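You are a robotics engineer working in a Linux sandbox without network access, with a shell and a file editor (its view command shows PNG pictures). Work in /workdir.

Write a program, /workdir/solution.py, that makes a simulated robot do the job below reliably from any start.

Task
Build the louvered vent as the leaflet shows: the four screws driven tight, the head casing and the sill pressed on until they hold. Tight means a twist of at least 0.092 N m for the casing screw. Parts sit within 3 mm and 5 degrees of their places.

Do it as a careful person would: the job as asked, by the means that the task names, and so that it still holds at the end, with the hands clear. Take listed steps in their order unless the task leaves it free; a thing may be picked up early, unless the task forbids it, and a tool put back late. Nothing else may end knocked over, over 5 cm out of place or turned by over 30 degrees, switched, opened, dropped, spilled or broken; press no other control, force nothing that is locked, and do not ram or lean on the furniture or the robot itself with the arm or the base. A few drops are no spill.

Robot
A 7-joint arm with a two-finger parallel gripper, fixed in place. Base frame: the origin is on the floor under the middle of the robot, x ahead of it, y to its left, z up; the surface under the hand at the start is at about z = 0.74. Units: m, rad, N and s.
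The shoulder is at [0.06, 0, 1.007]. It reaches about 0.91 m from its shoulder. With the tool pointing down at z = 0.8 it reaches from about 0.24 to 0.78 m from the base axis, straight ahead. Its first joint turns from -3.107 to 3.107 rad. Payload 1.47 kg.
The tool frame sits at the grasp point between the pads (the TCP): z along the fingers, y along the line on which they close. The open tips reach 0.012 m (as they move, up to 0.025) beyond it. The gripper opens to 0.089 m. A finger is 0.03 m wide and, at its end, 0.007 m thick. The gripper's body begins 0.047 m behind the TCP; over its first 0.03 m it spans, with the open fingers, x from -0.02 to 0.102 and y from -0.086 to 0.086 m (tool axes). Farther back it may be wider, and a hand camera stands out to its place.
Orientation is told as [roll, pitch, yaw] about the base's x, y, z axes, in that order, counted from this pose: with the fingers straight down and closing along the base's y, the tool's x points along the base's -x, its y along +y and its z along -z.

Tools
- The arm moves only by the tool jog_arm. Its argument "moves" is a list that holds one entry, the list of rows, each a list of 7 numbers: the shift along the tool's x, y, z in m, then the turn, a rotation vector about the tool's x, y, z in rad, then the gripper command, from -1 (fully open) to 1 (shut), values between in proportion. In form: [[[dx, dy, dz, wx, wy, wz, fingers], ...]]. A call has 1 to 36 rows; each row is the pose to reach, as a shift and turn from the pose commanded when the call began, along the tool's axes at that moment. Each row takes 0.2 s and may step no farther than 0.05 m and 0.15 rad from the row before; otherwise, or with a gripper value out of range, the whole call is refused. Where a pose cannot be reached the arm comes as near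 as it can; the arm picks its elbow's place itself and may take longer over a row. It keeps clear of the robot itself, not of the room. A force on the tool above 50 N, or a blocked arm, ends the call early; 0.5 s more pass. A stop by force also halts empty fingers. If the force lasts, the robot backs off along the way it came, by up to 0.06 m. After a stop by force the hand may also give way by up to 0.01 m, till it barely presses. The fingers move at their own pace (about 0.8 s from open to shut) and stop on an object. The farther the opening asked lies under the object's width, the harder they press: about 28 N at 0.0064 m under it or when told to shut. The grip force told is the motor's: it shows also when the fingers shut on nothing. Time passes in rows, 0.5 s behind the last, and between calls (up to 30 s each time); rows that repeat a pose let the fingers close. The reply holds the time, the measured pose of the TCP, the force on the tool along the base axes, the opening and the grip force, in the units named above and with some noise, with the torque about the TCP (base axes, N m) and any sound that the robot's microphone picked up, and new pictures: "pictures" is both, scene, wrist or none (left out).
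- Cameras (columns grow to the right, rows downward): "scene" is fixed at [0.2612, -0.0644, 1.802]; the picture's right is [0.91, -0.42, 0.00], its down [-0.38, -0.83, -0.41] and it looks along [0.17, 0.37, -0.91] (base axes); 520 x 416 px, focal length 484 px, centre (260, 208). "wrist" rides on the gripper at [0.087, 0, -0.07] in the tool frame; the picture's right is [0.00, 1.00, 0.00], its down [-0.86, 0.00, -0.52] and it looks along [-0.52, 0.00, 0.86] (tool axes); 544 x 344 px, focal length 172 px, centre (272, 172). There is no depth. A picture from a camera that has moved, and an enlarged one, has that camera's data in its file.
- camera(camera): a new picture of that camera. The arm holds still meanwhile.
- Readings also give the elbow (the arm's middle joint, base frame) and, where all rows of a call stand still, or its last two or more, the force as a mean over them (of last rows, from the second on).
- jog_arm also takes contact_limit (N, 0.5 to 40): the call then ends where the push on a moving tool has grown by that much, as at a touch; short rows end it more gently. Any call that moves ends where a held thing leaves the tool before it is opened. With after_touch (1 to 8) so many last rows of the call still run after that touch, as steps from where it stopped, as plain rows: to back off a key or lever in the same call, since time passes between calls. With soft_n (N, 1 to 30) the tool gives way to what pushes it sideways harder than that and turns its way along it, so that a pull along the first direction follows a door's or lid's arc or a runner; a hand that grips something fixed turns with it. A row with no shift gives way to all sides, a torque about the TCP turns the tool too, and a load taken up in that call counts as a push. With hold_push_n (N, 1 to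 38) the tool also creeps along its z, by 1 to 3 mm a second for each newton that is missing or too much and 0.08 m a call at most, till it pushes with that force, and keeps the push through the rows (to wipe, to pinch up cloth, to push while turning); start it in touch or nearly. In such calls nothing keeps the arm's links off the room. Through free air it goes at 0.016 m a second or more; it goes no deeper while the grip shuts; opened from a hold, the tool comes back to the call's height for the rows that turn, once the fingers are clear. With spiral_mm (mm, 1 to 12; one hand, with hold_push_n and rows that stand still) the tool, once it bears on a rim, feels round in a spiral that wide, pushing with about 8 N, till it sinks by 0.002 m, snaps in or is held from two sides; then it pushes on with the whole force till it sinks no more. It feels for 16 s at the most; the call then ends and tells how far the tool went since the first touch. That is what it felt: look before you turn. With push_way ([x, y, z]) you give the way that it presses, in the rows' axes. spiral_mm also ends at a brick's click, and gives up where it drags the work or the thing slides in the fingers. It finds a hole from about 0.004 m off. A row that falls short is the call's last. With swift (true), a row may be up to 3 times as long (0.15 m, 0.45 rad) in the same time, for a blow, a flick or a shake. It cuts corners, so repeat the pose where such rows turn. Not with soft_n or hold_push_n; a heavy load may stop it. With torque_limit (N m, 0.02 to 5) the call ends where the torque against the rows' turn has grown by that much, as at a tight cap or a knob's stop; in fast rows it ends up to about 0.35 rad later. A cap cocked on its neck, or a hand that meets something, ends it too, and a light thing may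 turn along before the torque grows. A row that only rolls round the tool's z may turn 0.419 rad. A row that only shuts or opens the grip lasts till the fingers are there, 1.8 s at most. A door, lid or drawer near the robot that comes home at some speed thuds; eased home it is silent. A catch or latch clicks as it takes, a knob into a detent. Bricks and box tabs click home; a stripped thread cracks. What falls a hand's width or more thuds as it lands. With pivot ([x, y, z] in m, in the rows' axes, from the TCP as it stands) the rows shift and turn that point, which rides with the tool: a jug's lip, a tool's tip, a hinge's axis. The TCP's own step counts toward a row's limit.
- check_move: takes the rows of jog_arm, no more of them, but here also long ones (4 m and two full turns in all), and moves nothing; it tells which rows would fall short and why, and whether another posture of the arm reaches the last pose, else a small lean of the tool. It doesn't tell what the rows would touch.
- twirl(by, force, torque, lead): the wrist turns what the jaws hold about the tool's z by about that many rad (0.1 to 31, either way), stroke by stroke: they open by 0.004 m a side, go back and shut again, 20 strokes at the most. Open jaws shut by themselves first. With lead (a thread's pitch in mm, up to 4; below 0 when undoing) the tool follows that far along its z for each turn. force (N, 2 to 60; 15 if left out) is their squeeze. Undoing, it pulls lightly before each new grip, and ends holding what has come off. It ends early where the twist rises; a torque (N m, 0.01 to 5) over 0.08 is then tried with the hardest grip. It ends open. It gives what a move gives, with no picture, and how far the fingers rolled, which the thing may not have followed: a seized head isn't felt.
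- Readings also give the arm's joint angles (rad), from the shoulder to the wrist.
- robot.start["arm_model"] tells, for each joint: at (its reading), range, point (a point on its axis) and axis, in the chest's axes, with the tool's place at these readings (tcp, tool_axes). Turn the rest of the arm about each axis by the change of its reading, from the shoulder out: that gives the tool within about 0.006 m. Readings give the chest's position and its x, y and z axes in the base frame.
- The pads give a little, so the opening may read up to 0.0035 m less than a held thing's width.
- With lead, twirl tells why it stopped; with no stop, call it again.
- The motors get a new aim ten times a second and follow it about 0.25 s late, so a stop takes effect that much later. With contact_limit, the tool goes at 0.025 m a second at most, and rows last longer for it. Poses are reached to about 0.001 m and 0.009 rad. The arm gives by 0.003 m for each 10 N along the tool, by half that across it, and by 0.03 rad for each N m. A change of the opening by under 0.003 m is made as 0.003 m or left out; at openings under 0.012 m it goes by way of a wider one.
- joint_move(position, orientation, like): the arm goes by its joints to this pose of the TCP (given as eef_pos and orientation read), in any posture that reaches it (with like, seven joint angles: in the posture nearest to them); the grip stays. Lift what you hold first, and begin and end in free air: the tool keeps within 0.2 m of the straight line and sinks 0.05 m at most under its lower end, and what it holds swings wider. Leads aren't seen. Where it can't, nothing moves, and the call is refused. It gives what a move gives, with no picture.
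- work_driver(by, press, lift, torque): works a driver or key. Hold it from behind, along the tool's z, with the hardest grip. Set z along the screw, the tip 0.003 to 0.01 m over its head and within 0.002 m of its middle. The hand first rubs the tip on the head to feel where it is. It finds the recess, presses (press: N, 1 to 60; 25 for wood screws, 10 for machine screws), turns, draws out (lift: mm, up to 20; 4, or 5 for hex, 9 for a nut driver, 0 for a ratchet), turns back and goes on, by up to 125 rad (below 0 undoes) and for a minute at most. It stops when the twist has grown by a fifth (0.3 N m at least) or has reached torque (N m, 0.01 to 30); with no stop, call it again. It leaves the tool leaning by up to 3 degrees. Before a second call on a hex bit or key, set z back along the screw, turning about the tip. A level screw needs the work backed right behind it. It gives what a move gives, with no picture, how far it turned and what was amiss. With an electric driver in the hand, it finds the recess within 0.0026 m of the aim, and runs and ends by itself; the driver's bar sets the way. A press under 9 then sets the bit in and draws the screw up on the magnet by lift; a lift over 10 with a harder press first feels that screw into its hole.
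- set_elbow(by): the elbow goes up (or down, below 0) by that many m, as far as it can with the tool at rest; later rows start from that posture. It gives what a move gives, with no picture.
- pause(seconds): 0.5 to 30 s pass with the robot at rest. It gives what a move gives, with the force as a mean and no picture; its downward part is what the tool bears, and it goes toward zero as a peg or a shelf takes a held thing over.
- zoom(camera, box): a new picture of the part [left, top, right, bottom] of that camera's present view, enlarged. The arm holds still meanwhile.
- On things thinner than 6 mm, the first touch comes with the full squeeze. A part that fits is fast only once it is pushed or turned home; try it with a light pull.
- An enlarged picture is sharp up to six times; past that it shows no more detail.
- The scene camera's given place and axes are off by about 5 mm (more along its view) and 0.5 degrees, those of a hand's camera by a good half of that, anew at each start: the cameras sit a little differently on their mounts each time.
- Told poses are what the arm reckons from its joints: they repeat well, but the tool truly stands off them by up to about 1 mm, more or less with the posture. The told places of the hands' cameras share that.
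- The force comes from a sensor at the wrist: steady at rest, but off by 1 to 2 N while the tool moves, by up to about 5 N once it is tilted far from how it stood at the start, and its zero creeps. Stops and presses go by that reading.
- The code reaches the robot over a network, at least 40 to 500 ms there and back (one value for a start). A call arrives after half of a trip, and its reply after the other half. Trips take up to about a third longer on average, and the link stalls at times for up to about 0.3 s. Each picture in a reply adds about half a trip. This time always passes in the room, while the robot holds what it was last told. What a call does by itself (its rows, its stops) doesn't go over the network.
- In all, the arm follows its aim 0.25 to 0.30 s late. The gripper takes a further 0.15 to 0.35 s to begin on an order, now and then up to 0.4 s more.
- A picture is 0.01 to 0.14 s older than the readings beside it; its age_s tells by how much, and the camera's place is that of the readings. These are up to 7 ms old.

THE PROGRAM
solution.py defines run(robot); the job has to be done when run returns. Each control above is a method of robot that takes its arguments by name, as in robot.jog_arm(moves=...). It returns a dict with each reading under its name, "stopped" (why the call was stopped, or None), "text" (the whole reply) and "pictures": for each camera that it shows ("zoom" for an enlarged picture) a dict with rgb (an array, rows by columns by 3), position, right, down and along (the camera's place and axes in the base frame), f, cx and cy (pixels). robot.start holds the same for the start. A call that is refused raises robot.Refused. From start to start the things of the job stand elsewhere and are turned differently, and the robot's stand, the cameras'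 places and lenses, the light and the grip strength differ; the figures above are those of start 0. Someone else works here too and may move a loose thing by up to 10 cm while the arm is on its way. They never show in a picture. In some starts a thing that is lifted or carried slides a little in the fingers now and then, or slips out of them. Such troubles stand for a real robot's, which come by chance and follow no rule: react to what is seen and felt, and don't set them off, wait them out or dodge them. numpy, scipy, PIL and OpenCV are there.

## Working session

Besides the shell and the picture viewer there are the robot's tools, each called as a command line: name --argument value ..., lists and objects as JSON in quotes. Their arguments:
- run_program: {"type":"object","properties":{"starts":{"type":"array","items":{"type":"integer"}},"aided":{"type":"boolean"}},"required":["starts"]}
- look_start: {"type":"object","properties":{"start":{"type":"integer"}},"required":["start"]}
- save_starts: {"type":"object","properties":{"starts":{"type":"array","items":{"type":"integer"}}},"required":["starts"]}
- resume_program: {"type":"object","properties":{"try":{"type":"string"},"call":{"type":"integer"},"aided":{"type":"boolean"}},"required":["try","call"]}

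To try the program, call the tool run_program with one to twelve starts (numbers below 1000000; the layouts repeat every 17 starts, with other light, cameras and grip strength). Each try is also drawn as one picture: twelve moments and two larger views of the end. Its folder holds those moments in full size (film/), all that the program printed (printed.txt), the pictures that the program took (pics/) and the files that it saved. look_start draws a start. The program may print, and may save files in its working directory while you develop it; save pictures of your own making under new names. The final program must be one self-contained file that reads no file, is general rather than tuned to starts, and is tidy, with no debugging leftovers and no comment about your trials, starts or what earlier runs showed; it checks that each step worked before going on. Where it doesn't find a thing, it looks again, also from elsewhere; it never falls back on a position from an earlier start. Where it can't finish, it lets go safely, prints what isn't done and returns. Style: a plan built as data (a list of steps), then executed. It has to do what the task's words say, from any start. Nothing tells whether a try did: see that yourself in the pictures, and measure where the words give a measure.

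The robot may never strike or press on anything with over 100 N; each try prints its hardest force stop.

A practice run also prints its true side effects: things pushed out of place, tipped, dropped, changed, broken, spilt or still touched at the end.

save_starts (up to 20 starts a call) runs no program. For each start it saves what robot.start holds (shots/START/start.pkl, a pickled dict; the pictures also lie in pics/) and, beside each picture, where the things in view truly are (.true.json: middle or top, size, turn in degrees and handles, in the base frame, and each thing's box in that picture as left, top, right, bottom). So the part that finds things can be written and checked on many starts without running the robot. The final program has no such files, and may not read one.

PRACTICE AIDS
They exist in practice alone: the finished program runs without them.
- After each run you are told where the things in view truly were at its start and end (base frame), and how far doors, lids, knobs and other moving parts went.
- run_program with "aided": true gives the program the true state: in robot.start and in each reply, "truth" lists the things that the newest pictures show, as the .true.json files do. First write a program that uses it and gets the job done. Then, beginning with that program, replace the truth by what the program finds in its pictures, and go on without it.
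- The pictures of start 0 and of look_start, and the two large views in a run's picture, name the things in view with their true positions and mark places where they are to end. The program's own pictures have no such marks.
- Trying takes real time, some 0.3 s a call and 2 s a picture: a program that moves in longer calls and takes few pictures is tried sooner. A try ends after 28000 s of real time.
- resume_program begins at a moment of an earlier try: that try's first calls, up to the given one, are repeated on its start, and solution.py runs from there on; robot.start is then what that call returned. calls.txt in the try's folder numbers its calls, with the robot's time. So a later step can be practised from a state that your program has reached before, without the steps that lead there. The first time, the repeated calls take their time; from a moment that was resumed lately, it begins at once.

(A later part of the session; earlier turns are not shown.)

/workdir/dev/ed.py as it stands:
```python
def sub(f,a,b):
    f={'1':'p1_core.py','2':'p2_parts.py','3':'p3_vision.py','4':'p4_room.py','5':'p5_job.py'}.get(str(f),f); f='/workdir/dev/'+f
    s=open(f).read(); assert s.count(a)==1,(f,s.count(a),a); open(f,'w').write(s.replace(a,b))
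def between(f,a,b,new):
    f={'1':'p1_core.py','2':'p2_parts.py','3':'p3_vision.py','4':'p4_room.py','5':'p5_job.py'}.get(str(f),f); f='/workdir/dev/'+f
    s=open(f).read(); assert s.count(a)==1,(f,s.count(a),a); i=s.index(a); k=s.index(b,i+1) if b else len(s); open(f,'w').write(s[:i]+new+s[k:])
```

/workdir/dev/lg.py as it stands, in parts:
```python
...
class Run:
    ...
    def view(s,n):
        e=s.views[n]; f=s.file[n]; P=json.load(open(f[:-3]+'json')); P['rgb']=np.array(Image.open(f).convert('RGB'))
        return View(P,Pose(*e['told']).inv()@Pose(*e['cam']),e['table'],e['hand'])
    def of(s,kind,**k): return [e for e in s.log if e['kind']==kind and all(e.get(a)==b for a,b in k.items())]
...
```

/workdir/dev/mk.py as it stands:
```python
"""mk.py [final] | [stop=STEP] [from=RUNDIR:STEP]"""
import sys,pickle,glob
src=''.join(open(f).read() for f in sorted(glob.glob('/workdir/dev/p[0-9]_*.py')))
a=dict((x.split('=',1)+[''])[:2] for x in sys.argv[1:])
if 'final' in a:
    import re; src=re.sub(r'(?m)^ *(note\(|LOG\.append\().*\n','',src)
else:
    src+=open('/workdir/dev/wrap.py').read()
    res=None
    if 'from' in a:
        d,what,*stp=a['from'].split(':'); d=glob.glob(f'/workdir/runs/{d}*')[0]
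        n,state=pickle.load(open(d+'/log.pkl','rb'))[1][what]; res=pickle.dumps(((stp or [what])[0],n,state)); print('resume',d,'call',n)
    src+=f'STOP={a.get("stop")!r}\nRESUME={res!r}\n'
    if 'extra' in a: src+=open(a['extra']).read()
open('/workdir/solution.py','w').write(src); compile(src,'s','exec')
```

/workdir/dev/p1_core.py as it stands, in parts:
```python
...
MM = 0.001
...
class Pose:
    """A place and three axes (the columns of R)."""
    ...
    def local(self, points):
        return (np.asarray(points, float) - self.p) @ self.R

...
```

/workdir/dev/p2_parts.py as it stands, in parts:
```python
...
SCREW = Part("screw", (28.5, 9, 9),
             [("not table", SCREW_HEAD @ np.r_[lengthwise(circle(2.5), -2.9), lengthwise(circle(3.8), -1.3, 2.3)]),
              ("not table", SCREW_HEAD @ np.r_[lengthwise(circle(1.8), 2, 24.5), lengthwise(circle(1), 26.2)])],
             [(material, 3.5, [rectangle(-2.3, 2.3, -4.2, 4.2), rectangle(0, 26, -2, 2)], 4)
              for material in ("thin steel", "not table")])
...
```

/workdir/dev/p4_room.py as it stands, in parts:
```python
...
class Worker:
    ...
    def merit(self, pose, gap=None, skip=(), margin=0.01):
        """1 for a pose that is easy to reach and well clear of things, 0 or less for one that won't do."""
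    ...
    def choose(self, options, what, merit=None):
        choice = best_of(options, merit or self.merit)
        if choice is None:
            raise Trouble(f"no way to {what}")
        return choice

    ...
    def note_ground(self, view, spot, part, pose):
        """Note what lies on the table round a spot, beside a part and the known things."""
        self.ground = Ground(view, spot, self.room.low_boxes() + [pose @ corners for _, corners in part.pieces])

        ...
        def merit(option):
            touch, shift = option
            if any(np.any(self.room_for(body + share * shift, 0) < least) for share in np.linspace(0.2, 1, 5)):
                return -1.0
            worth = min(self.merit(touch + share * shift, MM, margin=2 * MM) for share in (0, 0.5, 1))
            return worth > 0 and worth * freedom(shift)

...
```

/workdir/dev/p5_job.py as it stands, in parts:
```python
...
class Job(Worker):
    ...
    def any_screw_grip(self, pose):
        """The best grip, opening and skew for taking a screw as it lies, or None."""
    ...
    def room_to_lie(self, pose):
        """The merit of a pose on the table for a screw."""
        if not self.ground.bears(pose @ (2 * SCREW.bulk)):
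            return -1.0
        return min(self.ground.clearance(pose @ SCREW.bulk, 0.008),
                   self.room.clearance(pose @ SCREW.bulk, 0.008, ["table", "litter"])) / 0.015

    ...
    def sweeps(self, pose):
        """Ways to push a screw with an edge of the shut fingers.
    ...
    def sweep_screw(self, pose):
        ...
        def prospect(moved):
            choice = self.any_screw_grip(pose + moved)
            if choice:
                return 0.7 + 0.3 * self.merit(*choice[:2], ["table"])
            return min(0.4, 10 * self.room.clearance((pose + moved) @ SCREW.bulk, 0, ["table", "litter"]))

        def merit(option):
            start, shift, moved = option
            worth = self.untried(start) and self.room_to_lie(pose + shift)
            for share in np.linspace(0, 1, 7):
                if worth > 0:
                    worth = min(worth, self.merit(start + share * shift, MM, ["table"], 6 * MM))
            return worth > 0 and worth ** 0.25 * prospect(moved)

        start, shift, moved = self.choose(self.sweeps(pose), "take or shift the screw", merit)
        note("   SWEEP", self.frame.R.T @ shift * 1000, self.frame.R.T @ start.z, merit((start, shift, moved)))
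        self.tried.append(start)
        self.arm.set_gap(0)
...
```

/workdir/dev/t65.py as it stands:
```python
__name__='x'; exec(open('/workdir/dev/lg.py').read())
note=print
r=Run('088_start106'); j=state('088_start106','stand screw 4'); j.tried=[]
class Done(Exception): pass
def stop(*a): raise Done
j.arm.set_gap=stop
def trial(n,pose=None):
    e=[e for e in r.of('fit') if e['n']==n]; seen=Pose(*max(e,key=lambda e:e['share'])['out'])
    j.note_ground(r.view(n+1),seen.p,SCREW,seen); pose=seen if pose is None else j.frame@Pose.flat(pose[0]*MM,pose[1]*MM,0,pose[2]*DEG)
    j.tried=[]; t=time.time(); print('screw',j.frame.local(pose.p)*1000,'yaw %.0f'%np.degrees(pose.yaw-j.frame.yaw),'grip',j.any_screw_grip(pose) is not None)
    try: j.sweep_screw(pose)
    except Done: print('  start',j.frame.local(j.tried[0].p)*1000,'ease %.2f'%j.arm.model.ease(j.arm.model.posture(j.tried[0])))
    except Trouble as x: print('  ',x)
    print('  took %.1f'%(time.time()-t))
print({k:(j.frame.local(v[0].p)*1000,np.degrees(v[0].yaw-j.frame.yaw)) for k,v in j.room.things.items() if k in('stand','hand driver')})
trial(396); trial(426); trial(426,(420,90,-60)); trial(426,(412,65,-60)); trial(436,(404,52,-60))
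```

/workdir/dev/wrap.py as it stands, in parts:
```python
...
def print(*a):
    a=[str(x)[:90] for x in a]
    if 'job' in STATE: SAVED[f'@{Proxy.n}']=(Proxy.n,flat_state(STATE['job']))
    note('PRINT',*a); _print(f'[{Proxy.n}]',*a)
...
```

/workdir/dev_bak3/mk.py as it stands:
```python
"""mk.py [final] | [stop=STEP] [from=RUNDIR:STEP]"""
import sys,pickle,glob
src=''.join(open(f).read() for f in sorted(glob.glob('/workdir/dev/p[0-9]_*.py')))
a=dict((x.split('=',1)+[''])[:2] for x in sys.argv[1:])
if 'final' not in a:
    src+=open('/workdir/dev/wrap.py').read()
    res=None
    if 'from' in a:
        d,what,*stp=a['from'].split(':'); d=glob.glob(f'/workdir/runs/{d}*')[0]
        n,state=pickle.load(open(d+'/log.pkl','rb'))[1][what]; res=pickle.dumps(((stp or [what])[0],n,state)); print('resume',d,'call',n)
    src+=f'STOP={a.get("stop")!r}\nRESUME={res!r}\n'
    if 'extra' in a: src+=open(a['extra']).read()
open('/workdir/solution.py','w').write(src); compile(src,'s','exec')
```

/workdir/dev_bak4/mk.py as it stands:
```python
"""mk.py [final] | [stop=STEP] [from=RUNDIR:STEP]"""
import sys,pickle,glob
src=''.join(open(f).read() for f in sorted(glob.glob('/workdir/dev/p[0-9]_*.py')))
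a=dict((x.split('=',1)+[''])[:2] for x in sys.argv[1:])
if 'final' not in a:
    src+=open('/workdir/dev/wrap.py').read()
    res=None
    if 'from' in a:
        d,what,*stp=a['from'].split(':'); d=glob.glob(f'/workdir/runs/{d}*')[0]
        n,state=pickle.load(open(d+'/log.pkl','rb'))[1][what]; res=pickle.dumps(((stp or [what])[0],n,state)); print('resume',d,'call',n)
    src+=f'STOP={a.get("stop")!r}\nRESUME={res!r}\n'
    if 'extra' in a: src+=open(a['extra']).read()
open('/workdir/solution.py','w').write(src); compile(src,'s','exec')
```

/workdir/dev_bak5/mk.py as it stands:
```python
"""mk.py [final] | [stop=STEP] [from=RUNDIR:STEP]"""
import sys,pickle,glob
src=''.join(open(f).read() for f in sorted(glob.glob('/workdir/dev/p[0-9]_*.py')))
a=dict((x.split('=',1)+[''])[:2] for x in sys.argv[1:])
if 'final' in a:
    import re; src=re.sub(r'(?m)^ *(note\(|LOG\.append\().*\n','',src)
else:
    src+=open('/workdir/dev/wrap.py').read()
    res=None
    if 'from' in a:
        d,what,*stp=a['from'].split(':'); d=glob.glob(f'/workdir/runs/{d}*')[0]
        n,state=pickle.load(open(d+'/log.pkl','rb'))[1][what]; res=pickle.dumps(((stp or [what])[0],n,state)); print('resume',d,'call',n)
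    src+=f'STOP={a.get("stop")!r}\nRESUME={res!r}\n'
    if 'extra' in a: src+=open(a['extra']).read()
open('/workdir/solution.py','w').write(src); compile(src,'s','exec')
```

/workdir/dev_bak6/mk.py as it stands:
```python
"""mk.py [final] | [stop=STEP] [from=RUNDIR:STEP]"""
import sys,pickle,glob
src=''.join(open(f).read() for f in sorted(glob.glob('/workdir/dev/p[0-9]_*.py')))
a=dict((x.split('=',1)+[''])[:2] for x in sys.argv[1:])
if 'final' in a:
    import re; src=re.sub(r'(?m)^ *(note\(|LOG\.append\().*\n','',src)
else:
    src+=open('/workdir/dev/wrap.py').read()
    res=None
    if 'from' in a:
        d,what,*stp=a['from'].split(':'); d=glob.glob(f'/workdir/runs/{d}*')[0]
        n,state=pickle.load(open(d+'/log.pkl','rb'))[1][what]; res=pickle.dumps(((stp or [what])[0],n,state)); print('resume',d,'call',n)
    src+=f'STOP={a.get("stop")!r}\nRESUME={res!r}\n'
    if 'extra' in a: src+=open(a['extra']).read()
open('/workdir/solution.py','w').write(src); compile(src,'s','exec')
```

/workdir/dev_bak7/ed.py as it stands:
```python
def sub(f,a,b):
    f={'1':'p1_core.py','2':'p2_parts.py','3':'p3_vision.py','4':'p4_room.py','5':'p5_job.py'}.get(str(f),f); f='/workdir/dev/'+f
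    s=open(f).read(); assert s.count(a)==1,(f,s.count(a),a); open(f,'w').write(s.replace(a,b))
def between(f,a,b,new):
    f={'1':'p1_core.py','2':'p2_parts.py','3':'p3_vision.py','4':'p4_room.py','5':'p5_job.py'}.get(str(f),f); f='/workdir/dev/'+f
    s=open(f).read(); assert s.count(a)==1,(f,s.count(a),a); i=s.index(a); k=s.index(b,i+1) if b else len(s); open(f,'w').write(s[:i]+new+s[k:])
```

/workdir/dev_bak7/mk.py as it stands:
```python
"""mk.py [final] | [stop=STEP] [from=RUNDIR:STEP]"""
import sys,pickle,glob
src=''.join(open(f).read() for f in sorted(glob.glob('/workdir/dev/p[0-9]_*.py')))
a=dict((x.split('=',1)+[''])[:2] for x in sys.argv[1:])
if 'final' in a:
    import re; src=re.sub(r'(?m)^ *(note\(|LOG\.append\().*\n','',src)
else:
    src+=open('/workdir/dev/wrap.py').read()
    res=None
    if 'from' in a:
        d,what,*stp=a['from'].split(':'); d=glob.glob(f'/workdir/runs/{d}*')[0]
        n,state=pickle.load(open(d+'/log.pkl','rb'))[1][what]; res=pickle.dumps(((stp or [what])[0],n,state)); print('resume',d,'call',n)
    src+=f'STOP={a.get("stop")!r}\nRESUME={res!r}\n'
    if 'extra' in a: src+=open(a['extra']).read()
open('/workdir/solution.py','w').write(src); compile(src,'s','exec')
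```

```bash
cd /workdir && grep -n "def best_of" -A22 dev/p*.py; cd dev && cat > e_.py <<'EOF'
from ed import *
sub(5,"""            return worth > 0 and worth ** 0.25 * prospect(moved)

        start, shift, moved = self.choose(self.sweeps(pose), "take or shift the screw", merit)
        note("   SWEEP", self.frame.R.T @ shift * 1000, self.frame.R.T @ start.z, merit((start, shift, moved)))
""","""            return worth > 0 and worth ** 0.25 * prospect(moved) * (1 if any(moved) else 0.4)

        start, shift, _ = self.choose(self.sweeps(pose), "take or shift the screw", merit)
        note("   SWEEP", self.frame.R.T @ shift * 1000, self.frame.R.T @ start.z, merit((start, shift, _)))
""")
EOF
python3 e_.py && python3 mk.py && python3 t65.py
```

```text
dev/p4_room.py:118:def best_of(options, merit):
dev/p4_room.py-119-    """From (cost, option) pairs, the option with the most merit for its cost; None if none has any."""
dev/p4_room.py-120-    best, most = None, -np.inf
dev/p4_room.py-121-    for cost, option in sorted(options, key=lambda pair: pair[0]):
dev/p4_room.py-122-        if 1 - cost <= most:
dev/p4_room.py-123-            break
dev/p4_room.py-124-        worth = merit(option)
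dev/p4_room.py-125-        if worth > 0 and worth - cost > most:
dev/p4_room.py-126-            best, most = option, worth - cost
dev/p4_room.py-127-    return best
dev/p4_room.py-128-
dev/p4_room.py-129-
dev/p4_room.py-130-def round_about(middle, offsets):
dev/p4_room.py-131-    """Offsets (mm) at which to try a fit, the nearest to a middle first."""
dev/p4_room.py-132-    return sorted(offsets, key=lambda offset: np.linalg.norm(np.subtract(offset, middle)))
dev/p4_room.py-133-
dev/p4_room.py-134-
dev/p4_room.py-135-def ring(radius, count):
dev/p4_room.py-136-    """No offset, and then some level ones round it."""
dev/p4_room.py-137-    return [np.zeros(3), *(radius * heading(2 * np.pi * k / count) for k in range(count))]
dev/p4_room.py-138-
dev/p4_room.py-139-
dev/p4_room.py-140-def spiral(spacing, count):
{'stand': (array([253. ,  50.7,   4.1]), np.float64(0.10337490457138725)), 'hand driver': (array([333.6,  50.8,   4.1]), np.float64(85.10337490457137))}
screw [439.3 135.9   0. ] yaw -70 grip False
   SWEEP [ -0. -50.   0.] [ 0.   0.6 -0.8] 0.14823522462081978
  start [460.4 109.   23.7] ease 0.26
  took 10.1
screw [437.9 102.5   0. ] yaw -81 grip False
   SWEEP [ -0. -80.   0.] [ 0.   0.5 -0.9] 0.8564459395545378
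  start [439.7 112.6  25.2] ease 0.19
  took 4.8
screw [420.  90.   0.] yaw -60 grip False
   SWEEP [ -0. -50.   0.] [ 0.   0.5 -0.9] 0.8985654060055216
  start [425.8  99.5  25.2] ease 0.43
  took 5.2
screw [412.  65.   0.] yaw -60 grip False
   SWEEP [ 20.7 -77.3   0. ] [-0.2  0.6 -0.8] 0.5924837529661122
  start [412.6  74.3  23.7] ease 0.56
  took 8.9
screw [404.  52.   0.] yaw -60 grip False
   SWEEP [ -0. -50.   0.] [ 0.   0.3 -1. ] 0.015143580247092071
  start [419.3  59.5  26. ] ease 0.41
  took 12.1
```

```bash
cd /workdir/dev && cat > t66.py <<'EOF'
exec(open('/workdir/dev/t65.py').read().split("print({k")[0])
n=396
e=[e for e in r.of('fit') if e['n']==n]; pose=Pose(*max(e,key=lambda e:e['share'])['out'])
j.note_ground(r.view(n+1),pose.p,SCREW,pose)
rows=[]
for cost,(start,shift,moved) in j.sweeps(pose):
    w=j.room_to_lie(pose+shift)
    if w<=0: continue
    for share in np.linspace(0,1,7):
        if w>0: w=min(w,j.merit(start+share*shift,MM,["table"],6*MM))
    if w>0: rows.append((cost,w,j.frame.local(start.p)*1000,j.frame.R.T@shift*1000,any(moved),j.any_screw_grip(pose+np.array(moved)) is not None if any(moved) else None))
for x in sorted(rows,key=lambda x:x[0])[:40]: print('%.2f %.2f'%x[:2],*x[2:])
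print(len(rows))
EOF
timeout 500 python3 t66.py
```

```text
1.00 0.48 [460.4 109.   23.7] [ -0. -80.   0.] False None
1.00 0.74 [460.4 109.   23.7] [ -0. -50.   0.] False None
1.20 0.31 [460.1 109.7  25.2] [ -7.8 -29.    0. ] False None
1.30 0.01 [452.4 115.   28.8] [ -0. -50.   0.] False None
1.30 0.74 [460.4 109.   23.7] [ -0. -30.   0.] False None
1.30 0.01 [452.4 115.   28.8] [  -0. -120.    0.] False None
1.30 0.01 [452.4 115.   28.8] [ -0. -80.   0.] False None
1.30 0.01 [452.4 115.   28.8] [ -0. -50.   0.] False None
1.60 0.01 [452.4 115.   28.8] [ -0. -30.   0.] False None
1.60 0.01 [452.4 115.   28.8] [ -0. -30.   0.] False None
10
```

```bash
cd /workdir/dev && python3 mk.py "from=088_start106:stand screw 4" "stop=drive screw 1"
```

```text
resume /workdir/runs/088_start106 call 371
```

resume_program --try "088_start106" --call 371

```text
start 106: the program ran to its end; ended at 900 s after 90 calls; force stops 0; side effects: none; picture: runs/089_start106/film.png
truly, at the start (base frame, m): louver slat middle [0.126, 0.409, 0.774], turned 45.0 degrees; louver slat middle [0.146, 0.428, 0.774], turned 45.0 degrees; louver slat middle [0.166, 0.448, 0.774], turned 45.0 degrees; louver slat middle [0.185, 0.468, 0.774], turned 45.0 degrees; louver slat middle [0.205, 0.488, 0.774], turned 45.0 degrees; louver slat middle [0.225, 0.508, 0.774], turned 45.0 degrees; louver slat middle [0.245, 0.527, 0.774], turned 45.0 degrees; louver slat middle [0.265, 0.547, 0.774], turned 45.0 degrees; louver slat middle [0.284, 0.567, 0.774], turned 45.0 degrees; side casing middle [0.31, 0.173, 0.746], turned -39.0 degrees; side casing middle [0.379, 0.218, 0.746], turned -45.0 degrees; head casing middle [0.54, 0.049, 0.755], turned 116.0 degrees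; dark sill middle [0.633, -0.005, 0.753], turned -37.0 degrees; casing screw middle [0.539, -0.103, 0.743], turned -86.0 degrees; vent frame middle [0.463, 0.322, 0.769], turned -45.0 degrees; electric cross screwdriver middle [0.676, 0.179, 0.899], turned -44.0 degrees
truly, at the end (base frame, m): louver slat middle [0.384, 0.402, 0.767], turned 135.0 degrees; louver slat middle [0.543, 0.244, 0.767], turned -45.0 degrees; louver slat middle [0.522, 0.263, 0.767], turned -45.0 degrees; louver slat middle [0.503, 0.284, 0.767], turned -45.0 degrees; louver slat middle [0.483, 0.303, 0.767], turned -45.0 degrees; louver slat middle [0.463, 0.322, 0.767], turned -45.0 degrees; louver slat middle [0.444, 0.343, 0.767], turned -45.0 degrees; louver slat middle [0.424, 0.363, 0.767], turned -45.0 degrees; louver slat middle [0.404, 0.382, 0.767], turned -45.0 degrees; side casing middle [0.411, 0.27, 0.796], turned -45.0 degrees; side casing middle [0.516, 0.375, 0.796], turned 135.0 degrees; head casing middle [0.54, 0.049, 0.755], turned 116.0 degrees; dark sill middle [0.633, -0.005, 0.753], turned -37.0 degrees; casing screw middle [0.485, 0.196, 0.803], turned 43.0 degrees; casing screw middle [0.337, 0.344, 0.803], turned 31.0 degrees; casing screw middle [0.441, 0.449, 0.803], turned -25.0 degrees
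truly, parts that move: way bar (green end pushed in: it drives in; red: o slides from -5 (shut) to 5 (open) mm: 5 at the start, 5 to 5 on the way, 5 at the end
[461] exit
```

```bash
cd /workdir && cat runs/089_start106/printed.txt | tail -30; grep -v "^ *call\|jog" runs/089_start106/log.txt | tail -40; cd dev; python3 mk.py "from=088_start101:@261:near side casing" "stop=stand screw 1"
```

```text
[461] exit
[389]    search thin steel [('0.20', 420, -47), ('0.20', 394, -192), ('0.19', 389, -44), ('0.18', 356, -219)]
[390]    search thin steel [('0.19', 418, -42), ('0.17', 535, -170), ('0.17', 499, -142), ('0.17', 602, -112)]
[392]    search thin steel [('0.46', 440, 137), ('0.27', 449, 108), ('0.27', 421, -8)]
[393]    fit screw share 1.00 at [439.4 136.    0. ] d [ 0.7 -0.7  0. ] [0.  0.  0.7]
[393]    fit screw share 0.48 at [447.3 114.3   0. ] d [-0.7  0.4  0. ] [0.  0.  1.4]
[394]    SWEEP [ -0. -80.   0.] [ 0.   0.6 -0.8] 0.10623360505567472
[397]    feel short 2.4 tcp [460.7 125.4  23. ] q [0.  1.4 0.  0.6 0.7 0.7 0.4]
[399]    feel short 0.7 tcp [460.4  45.8  23.7] q [-0.1  1.1  0.1  1.2  0.8  0.6  0. ]
[402]    search thin steel [('0.44', 438, 136), ('0.21', 445, 104), ('0.20', 391, -13)]
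[403]    fit screw share 0.88 at [438.5 134.8   0. ] d [ 1.  -0.1  0. ] [ 0.   0.  -0.6]
[403]    fit screw share 0.58 at [442.8 112.8   0. ] d [-0.5  0.1  0. ] [0.  0.  0.3]
[404]    SWEEP [ -0. -80.   0.] [ 0.   0.6 -0.8] 0.5208902960847748
[407]    feel short 2.4 tcp [440.4 144.1  23. ] q [0.  1.4 0.1 0.6 0.6 0.7 0.4]
[409]    feel short 36.3 tcp [440.4  99.8  25.2] q [-0.1  1.2  0.1  1.   0.7  0.6  0.2]
[412]    search thin steel [('0.46', 438, 91), ('0.23', 440, 60), ('0.22', 390, -27)]
[413]    fit screw share 1.00 at [437.6  90.6   0. ] d [ 0.2 -0.7  0. ] [0.  0.  4.9]
[413]    fit screw share 0.46 at [440.7  67.8   0. ] d [-0.1 -1.2  0. ] [0.  0.  4.3]
[414]    SWEEP [ -0. -50.   0.] [ 0.   0.5 -0.9] 0.9761736313304472
[418]    feel short 2.4 tcp [439.3 100.8  24.5] q [0.  1.2 0.  0.9 0.5 0.7 0.5]
[420]    feel short 0.1 tcp [439.1  50.8  26.1] q [-0.   1.   0.1  1.2  0.6  0.6  0.3]
[423]    search thin steel [('0.49', 439, 43), ('0.26', 441, 12), ('0.19', 412, -41)]
[424]    fit screw share 1.00 at [437.8  43.    0. ] d [-0.5 -0.7  0. ] [0.  0.  4.1]
[424]    fit screw share 0.51 at [440.7  20.2   0. ] d [ 0.6 -1.   0. ] [0. 0. 4.]
[427]    PINCH 0.015000000000000001 0.0 54.99999999999999
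[431]    fit screw share 0.64 at [437.6  43.5   0. ] d [-0.5 -0.2  0. ] [0.  0.  0.2]
[433]    feel short 4.3 tcp [438.5  33.2  27.5] q [-0.   1.  -0.1  1.3  1.5  0.9 -2.1]
[435]    shut screw True 8.8 tool z [-10.  81. -57.]
[438]    feel short 2.8 tcp [ 131.1 -214.9   27.2] q [-0.   0.5 -0.2  2.2  0.9  1.3 -2.8]
[442]    search thin steel [('0.46', 122, -212), ('0.26', 129, -92), ('0.23', 150, -224)]
[443]    fit screw share 0.92 at [ 122.3 -211.2    0. ] d [0.1 0.8 0. ] [ 0.   0.  -5.3]
[443]    fit screw share 0.52 at [ 143.4 -220.2    0. ] d [0.1 1.  0. ] [ 0.   0.  -3.3]
[444]    PINCH 0.02 0.0 54.99999999999999
[447]    UNWIND [-0.2  0.4  1.   2.4 -1.2  1.5  2.8] [ 0.8  0.2 -0.   2.4 -0.9  1.2  2.7] took 2.1000000000000227
[449]    fit screw share 0.80 at [ 121.7 -211.2    0. ] d [-0.5 -0.2  0. ] [ 0.   0.  -0.3]
[451]    feel short 3.8 tcp [ 111.9 -207.2   27. ] q [ 0.8  0.4 -0.   2.4 -1.   1.1  2.8]
[453]    shut screw True 8.8 tool z [ 75. -34. -58.]
[457]    feel short 0.3 tcp [112.7 -53.2  94.9] q [ 0.6  0.7 -0.2  1.5  0.1  1.5 -0.1]
[461]    fit screw head share 0.83 at [105.5 -74.   63. ] d [-0.1 -0.9  0. ] [0. 0. 0.]
[461] == drive screw 1 t 899.8
[461] PRINT exit
resume /workdir/runs/088_start101 call 261
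```

resume_program --try "088_start101" --call 261

```text
start 101: the program ran to its end; ended at 709 s after 61 calls; force stops 0; side effects: none; picture: runs/090_start101/film.png
truly, at the start (base frame, m): louver slat middle [0.161, 0.515, 0.774], turned 45.0 degrees; louver slat middle [0.181, 0.535, 0.774], turned 45.0 degrees; louver slat middle [0.201, 0.554, 0.774], turned 45.0 degrees; louver slat middle [0.221, 0.574, 0.774], turned 45.0 degrees; louver slat middle [0.241, 0.594, 0.774], turned 45.0 degrees; louver slat middle [0.26, 0.614, 0.774], turned 45.0 degrees; louver slat middle [0.28, 0.634, 0.774], turned 45.0 degrees; louver slat middle [0.3, 0.653, 0.774], turned 45.0 degrees; louver slat middle [0.32, 0.673, 0.774], turned 45.0 degrees; side casing middle [0.312, 0.304, 0.746], turned -49.0 degrees; side casing middle [0.354, 0.383, 0.746], turned -45.0 degrees; head casing middle [0.582, 0.163, 0.755], turned -44.0 degrees; dark sill middle [0.643, 0.089, 0.753], turned -56.0 degrees; vent frame middle [0.499, 0.428, 0.769], turned -45.0 degrees
truly, at the end (base frame, m): louver slat middle [0.418, 0.507, 0.767], turned -45.0 degrees; louver slat middle [0.577, 0.349, 0.767], turned -45.0 degrees; louver slat middle [0.557, 0.369, 0.767], turned -45.0 degrees; louver slat middle [0.538, 0.389, 0.767], turned -45.0 degrees; louver slat middle [0.518, 0.408, 0.767], turned -45.0 degrees; louver slat middle [0.497, 0.428, 0.767], turned -45.0 degrees; louver slat middle [0.478, 0.448, 0.767], turned -45.0 degrees; louver slat middle [0.458, 0.468, 0.767], turned -45.0 degrees; louver slat middle [0.438, 0.487, 0.767], turned -45.0 degrees; side casing middle [0.446, 0.376, 0.796], turned -45.0 degrees; side casing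 middle [0.55, 0.48, 0.796], turned 135.0 degrees; head casing middle [0.582, 0.163, 0.755], turned -44.0 degrees; dark sill middle [0.643, 0.089, 0.753], turned -56.0 degrees; casing screw middle [0.719, 0.017, 0.743], turned -17.0 degrees; casing screw middle [0.521, 0.254, 0.743], turned -92.0 degrees; casing screw middle [0.636, 0.281, 0.743], turned -138.0 degrees
[322] exit
```

```bash
cd /workdir && cat runs/090_start101/printed.txt | tail; cut -c1-170 runs/090_start101/log.txt | tail -50; cd dev; python3 mk.py final; cd ..; awk 'length>120' solution.py; grep -n "note(\|LOG\|Proxy" solution.py; wc solution.py; python3 -m pyflakes solution.py 2>&1 | head
```

```text
[322] exit
[261] == near side casing t None
[264]    search cream [('0.63', -19, -128), ('0.59', -30, -159), ('0.55', -9, -96)]
[265]    fit side casing share 0.32 at [ -19.9 -129.8    0. ] d [-2.2 -0.1  0. ] [0.  0.  0.9]
[265]    fit side casing share 0.32 at [ -19.9 -129.8    0. ] d [2.2 0.1 0. ] [0.  0.  0.9]
[266]    fit side casing share 0.13 at [ -25.6 -147.2    0. ] d [12.9 -0.3  0. ] [0.  0.  0.9]
[266]    fit side casing share 0.13 at [ -25.6 -147.2    0. ] d [-12.9   0.3   0. ] [0.  0.  0.9]
[269]    UNWIND [ 1.3 -0.5 -1.3  2.6  0.8  0.8 -2.2] [ 0.  -0.1 -0.   2.6  1.2  1.2 -2.4] took 2.5
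[278]    search cream [('0.66', -19, -128)]
[278]    FITS ['0.42 -0.9', '0.22 1.0', '0.65 1.0', '0.65 1.0', '0.15 -0.0', '0.15 0.0', '0.45 -1.0', '0.45 -1.0', '0.15 0.0', '0.15 -0.0']
[278]    SURVEY side casing 1.3113140838542208 0.6534375482713997 [ -25.9 -148.1   38.8] [[ 0.3 -1.   0. ]
 [ 0.9  0.3 -0.3]
 [ 0.2  0.1  1. ]]
[280]    UNWIND [ 1.4 -0.5 -0.6  2.5 -0.4  0.9  0.3] [ 0.8 -0.4  0.   2.5  0.   0.8 -0. ] took 1.8000000000000682
[285]    feel short 0.3 tcp [ -9.2 -97.   72.5] q [ 0.9  0.3 -0.1  2.3 -0.1  0.4 -2.7]
[286]    shut side casing True 32.5 tool z [  7.  23. -97.]
[286]    draw out [0. 0. 3.] 0.0243307408733757 [-1.2  0.2  3.6]
[287]    feel short -0.2 tcp [ -8.6 -97.3  75.3] q [ 0.9  0.3 -0.1  2.3 -0.1  0.4 -2.7]
[288]    feel short -0.4 tcp [ -9.4 -97.3 150.5] q [ 0.9  0.1 -0.1  2.2 -0.1  0.6 -2.7]
[290]     jog_arm {'contact_limit': 2.5} stop: stopped in row 9: touch [] F [-0.6, -0.2, 0.0] M [0.0, -0.07, 0.01] gap 0.0325 z 0.7675
[290]    feel short 4.1 tcp [  60.5 -190.1   27.4] q [ 0.8  0.2 -0.2  2.4  0.1  0.5 -1.8]
[302]    UNWIND [ 1.5 -0.5 -0.7  2.5 -0.5  0.9  0.4] [ 0.7 -0.4  0.   2.5  0.   0.8 -0. ] took 2.0
[304]    search cream [('0.81', 0, -190)]
[304]    FITS ['0.57 -1.0', '1.00 1.0', '1.00 1.0', '1.00 1.0', '0.21 0.1', '0.22 -0.0', '0.49 -1.0', '0.49 -1.0', '0.22 -0.0', '0.21 0.1']
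[304]    SURVEY side casing 1.4130737097996822 0.9963075903683999 [  -0.2 -189.1    5.9] [[-1. -0. -0.]
 [ 0. -1. -0.]
 [-0. -0.  1.]]
[307]    fit side casing share 1.00 at [  -0.1 -189.4    0. ] d [-0.1  0.4  0. ] [ 0.  0. -0.]
[309]    feel short -0.2 tcp [  15.7 -189.5   24.8] q [ 0.6  0.2  0.1  2.4 -0.1  0.5  1.6]
[310]    shut side casing True 32.0 tool z [   0.    0. -100.]
[315]     jog_arm {'contact_limit': 4} stop: stopped in row 13: touch [] F [-0.7, 0.3, -0.6] M [-0.06, -0.07, -0.01] gap 0.032 z 0.8155
[315]    feel short 2.6 tcp [-16.3 -74.3  75.4] q [ 0.4  0.5  0.5  1.9 -0.3  0.8 -1.4]
[317] == check the near side casing t 699.8
[320]    hole [-104.8  -73.7   63. ]
[322]    hole [105.1 -73.7  63. ]
[322] == stand screw 1 t 708.7
[322] PRINT exit
  2361  14908 119366 solution.py
python3.13: No module named pyflakes
```

```bash
cd /workdir && cat > dev/unused.py <<'EOF'
import ast,re,collections
src=open('/workdir/solution.py').read(); t=ast.parse(src)
words=collections.Counter(re.findall(r'[A-Za-z_]\w*',src))
for n in ast.walk(t):
    if isinstance(n,(ast.FunctionDef,ast.ClassDef)) and words[n.name]<2 and not n.name.startswith('__') : print('def',n.name)
    if isinstance(n,ast.Name) and isinstance(n.ctx,ast.Store) and words[n.id]<2: print('name',n.id,n.lineno)
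    if isinstance(n,ast.Attribute) and isinstance(n.ctx,ast.Store) and words[n.attr]<2: print('attr',n.attr,n.lineno)
    if isinstance(n,(ast.Import,ast.ImportFrom)):
        for a in n.names:
            if words[a.asname or a.name]<2: print('import',a.name)
    if isinstance(n,ast.FunctionDef):
        st={x.id for x in ast.walk(n) if isinstance(x,ast.Name) and isinstance(x.ctx,ast.Store)}|{a.arg for a in n.args.args}
        ld={x.id for x in ast.walk(n) if isinstance(x,ast.Name) and isinstance(x.ctx,ast.Load)}
        u=st-ld-{'_','self','cls'}
        if u: print('local',n.name,u)
EOF
python3 dev/unused.py; grep -n "open(\|pickle\|truth\|import " solution.py; grep -n "#" solution.py | grep -i "start\|run\|trial\|earlier\|debug"; head -30 solution.py; cp solution.py final_091.py; md5sum solution.py
```

```text
def run
6:from collections import defaultdict, namedtuple
7:from contextlib import contextmanager, suppress
8:from functools import cache
9:from itertools import product
11:import cv2
12:import numpy as np
13:from scipy import ndimage
14:from scipy.optimize import least_squares
15:from scipy.spatial.transform import Rotation
"""Builds the louvered vent: nine slats, two side casings, four screws, the sill and the head casing.

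Things are found with the camera on the hand and fitted by touch. PLAN, at the end, lists the steps.
"""

from collections import defaultdict, namedtuple
from contextlib import contextmanager, suppress
from functools import cache
from itertools import product

import cv2
import numpy as np
from scipy import ndimage
from scipy.optimize import least_squares
from scipy.spatial.transform import Rotation

X, Y, Z = np.eye(3)
MM = 0.001
DEG = np.pi / 180
TOOL_DOWN = np.diag([-1.0, 1.0, -1.0])


class Trouble(Exception):
    """A step could not be done."""


# ---------------------------------------------------------------- geometry

def unit(v):
    v = np.asarray(v, float)
3ff8cb2f97a429e3d0b5b7d0625cde68  solution.py
```

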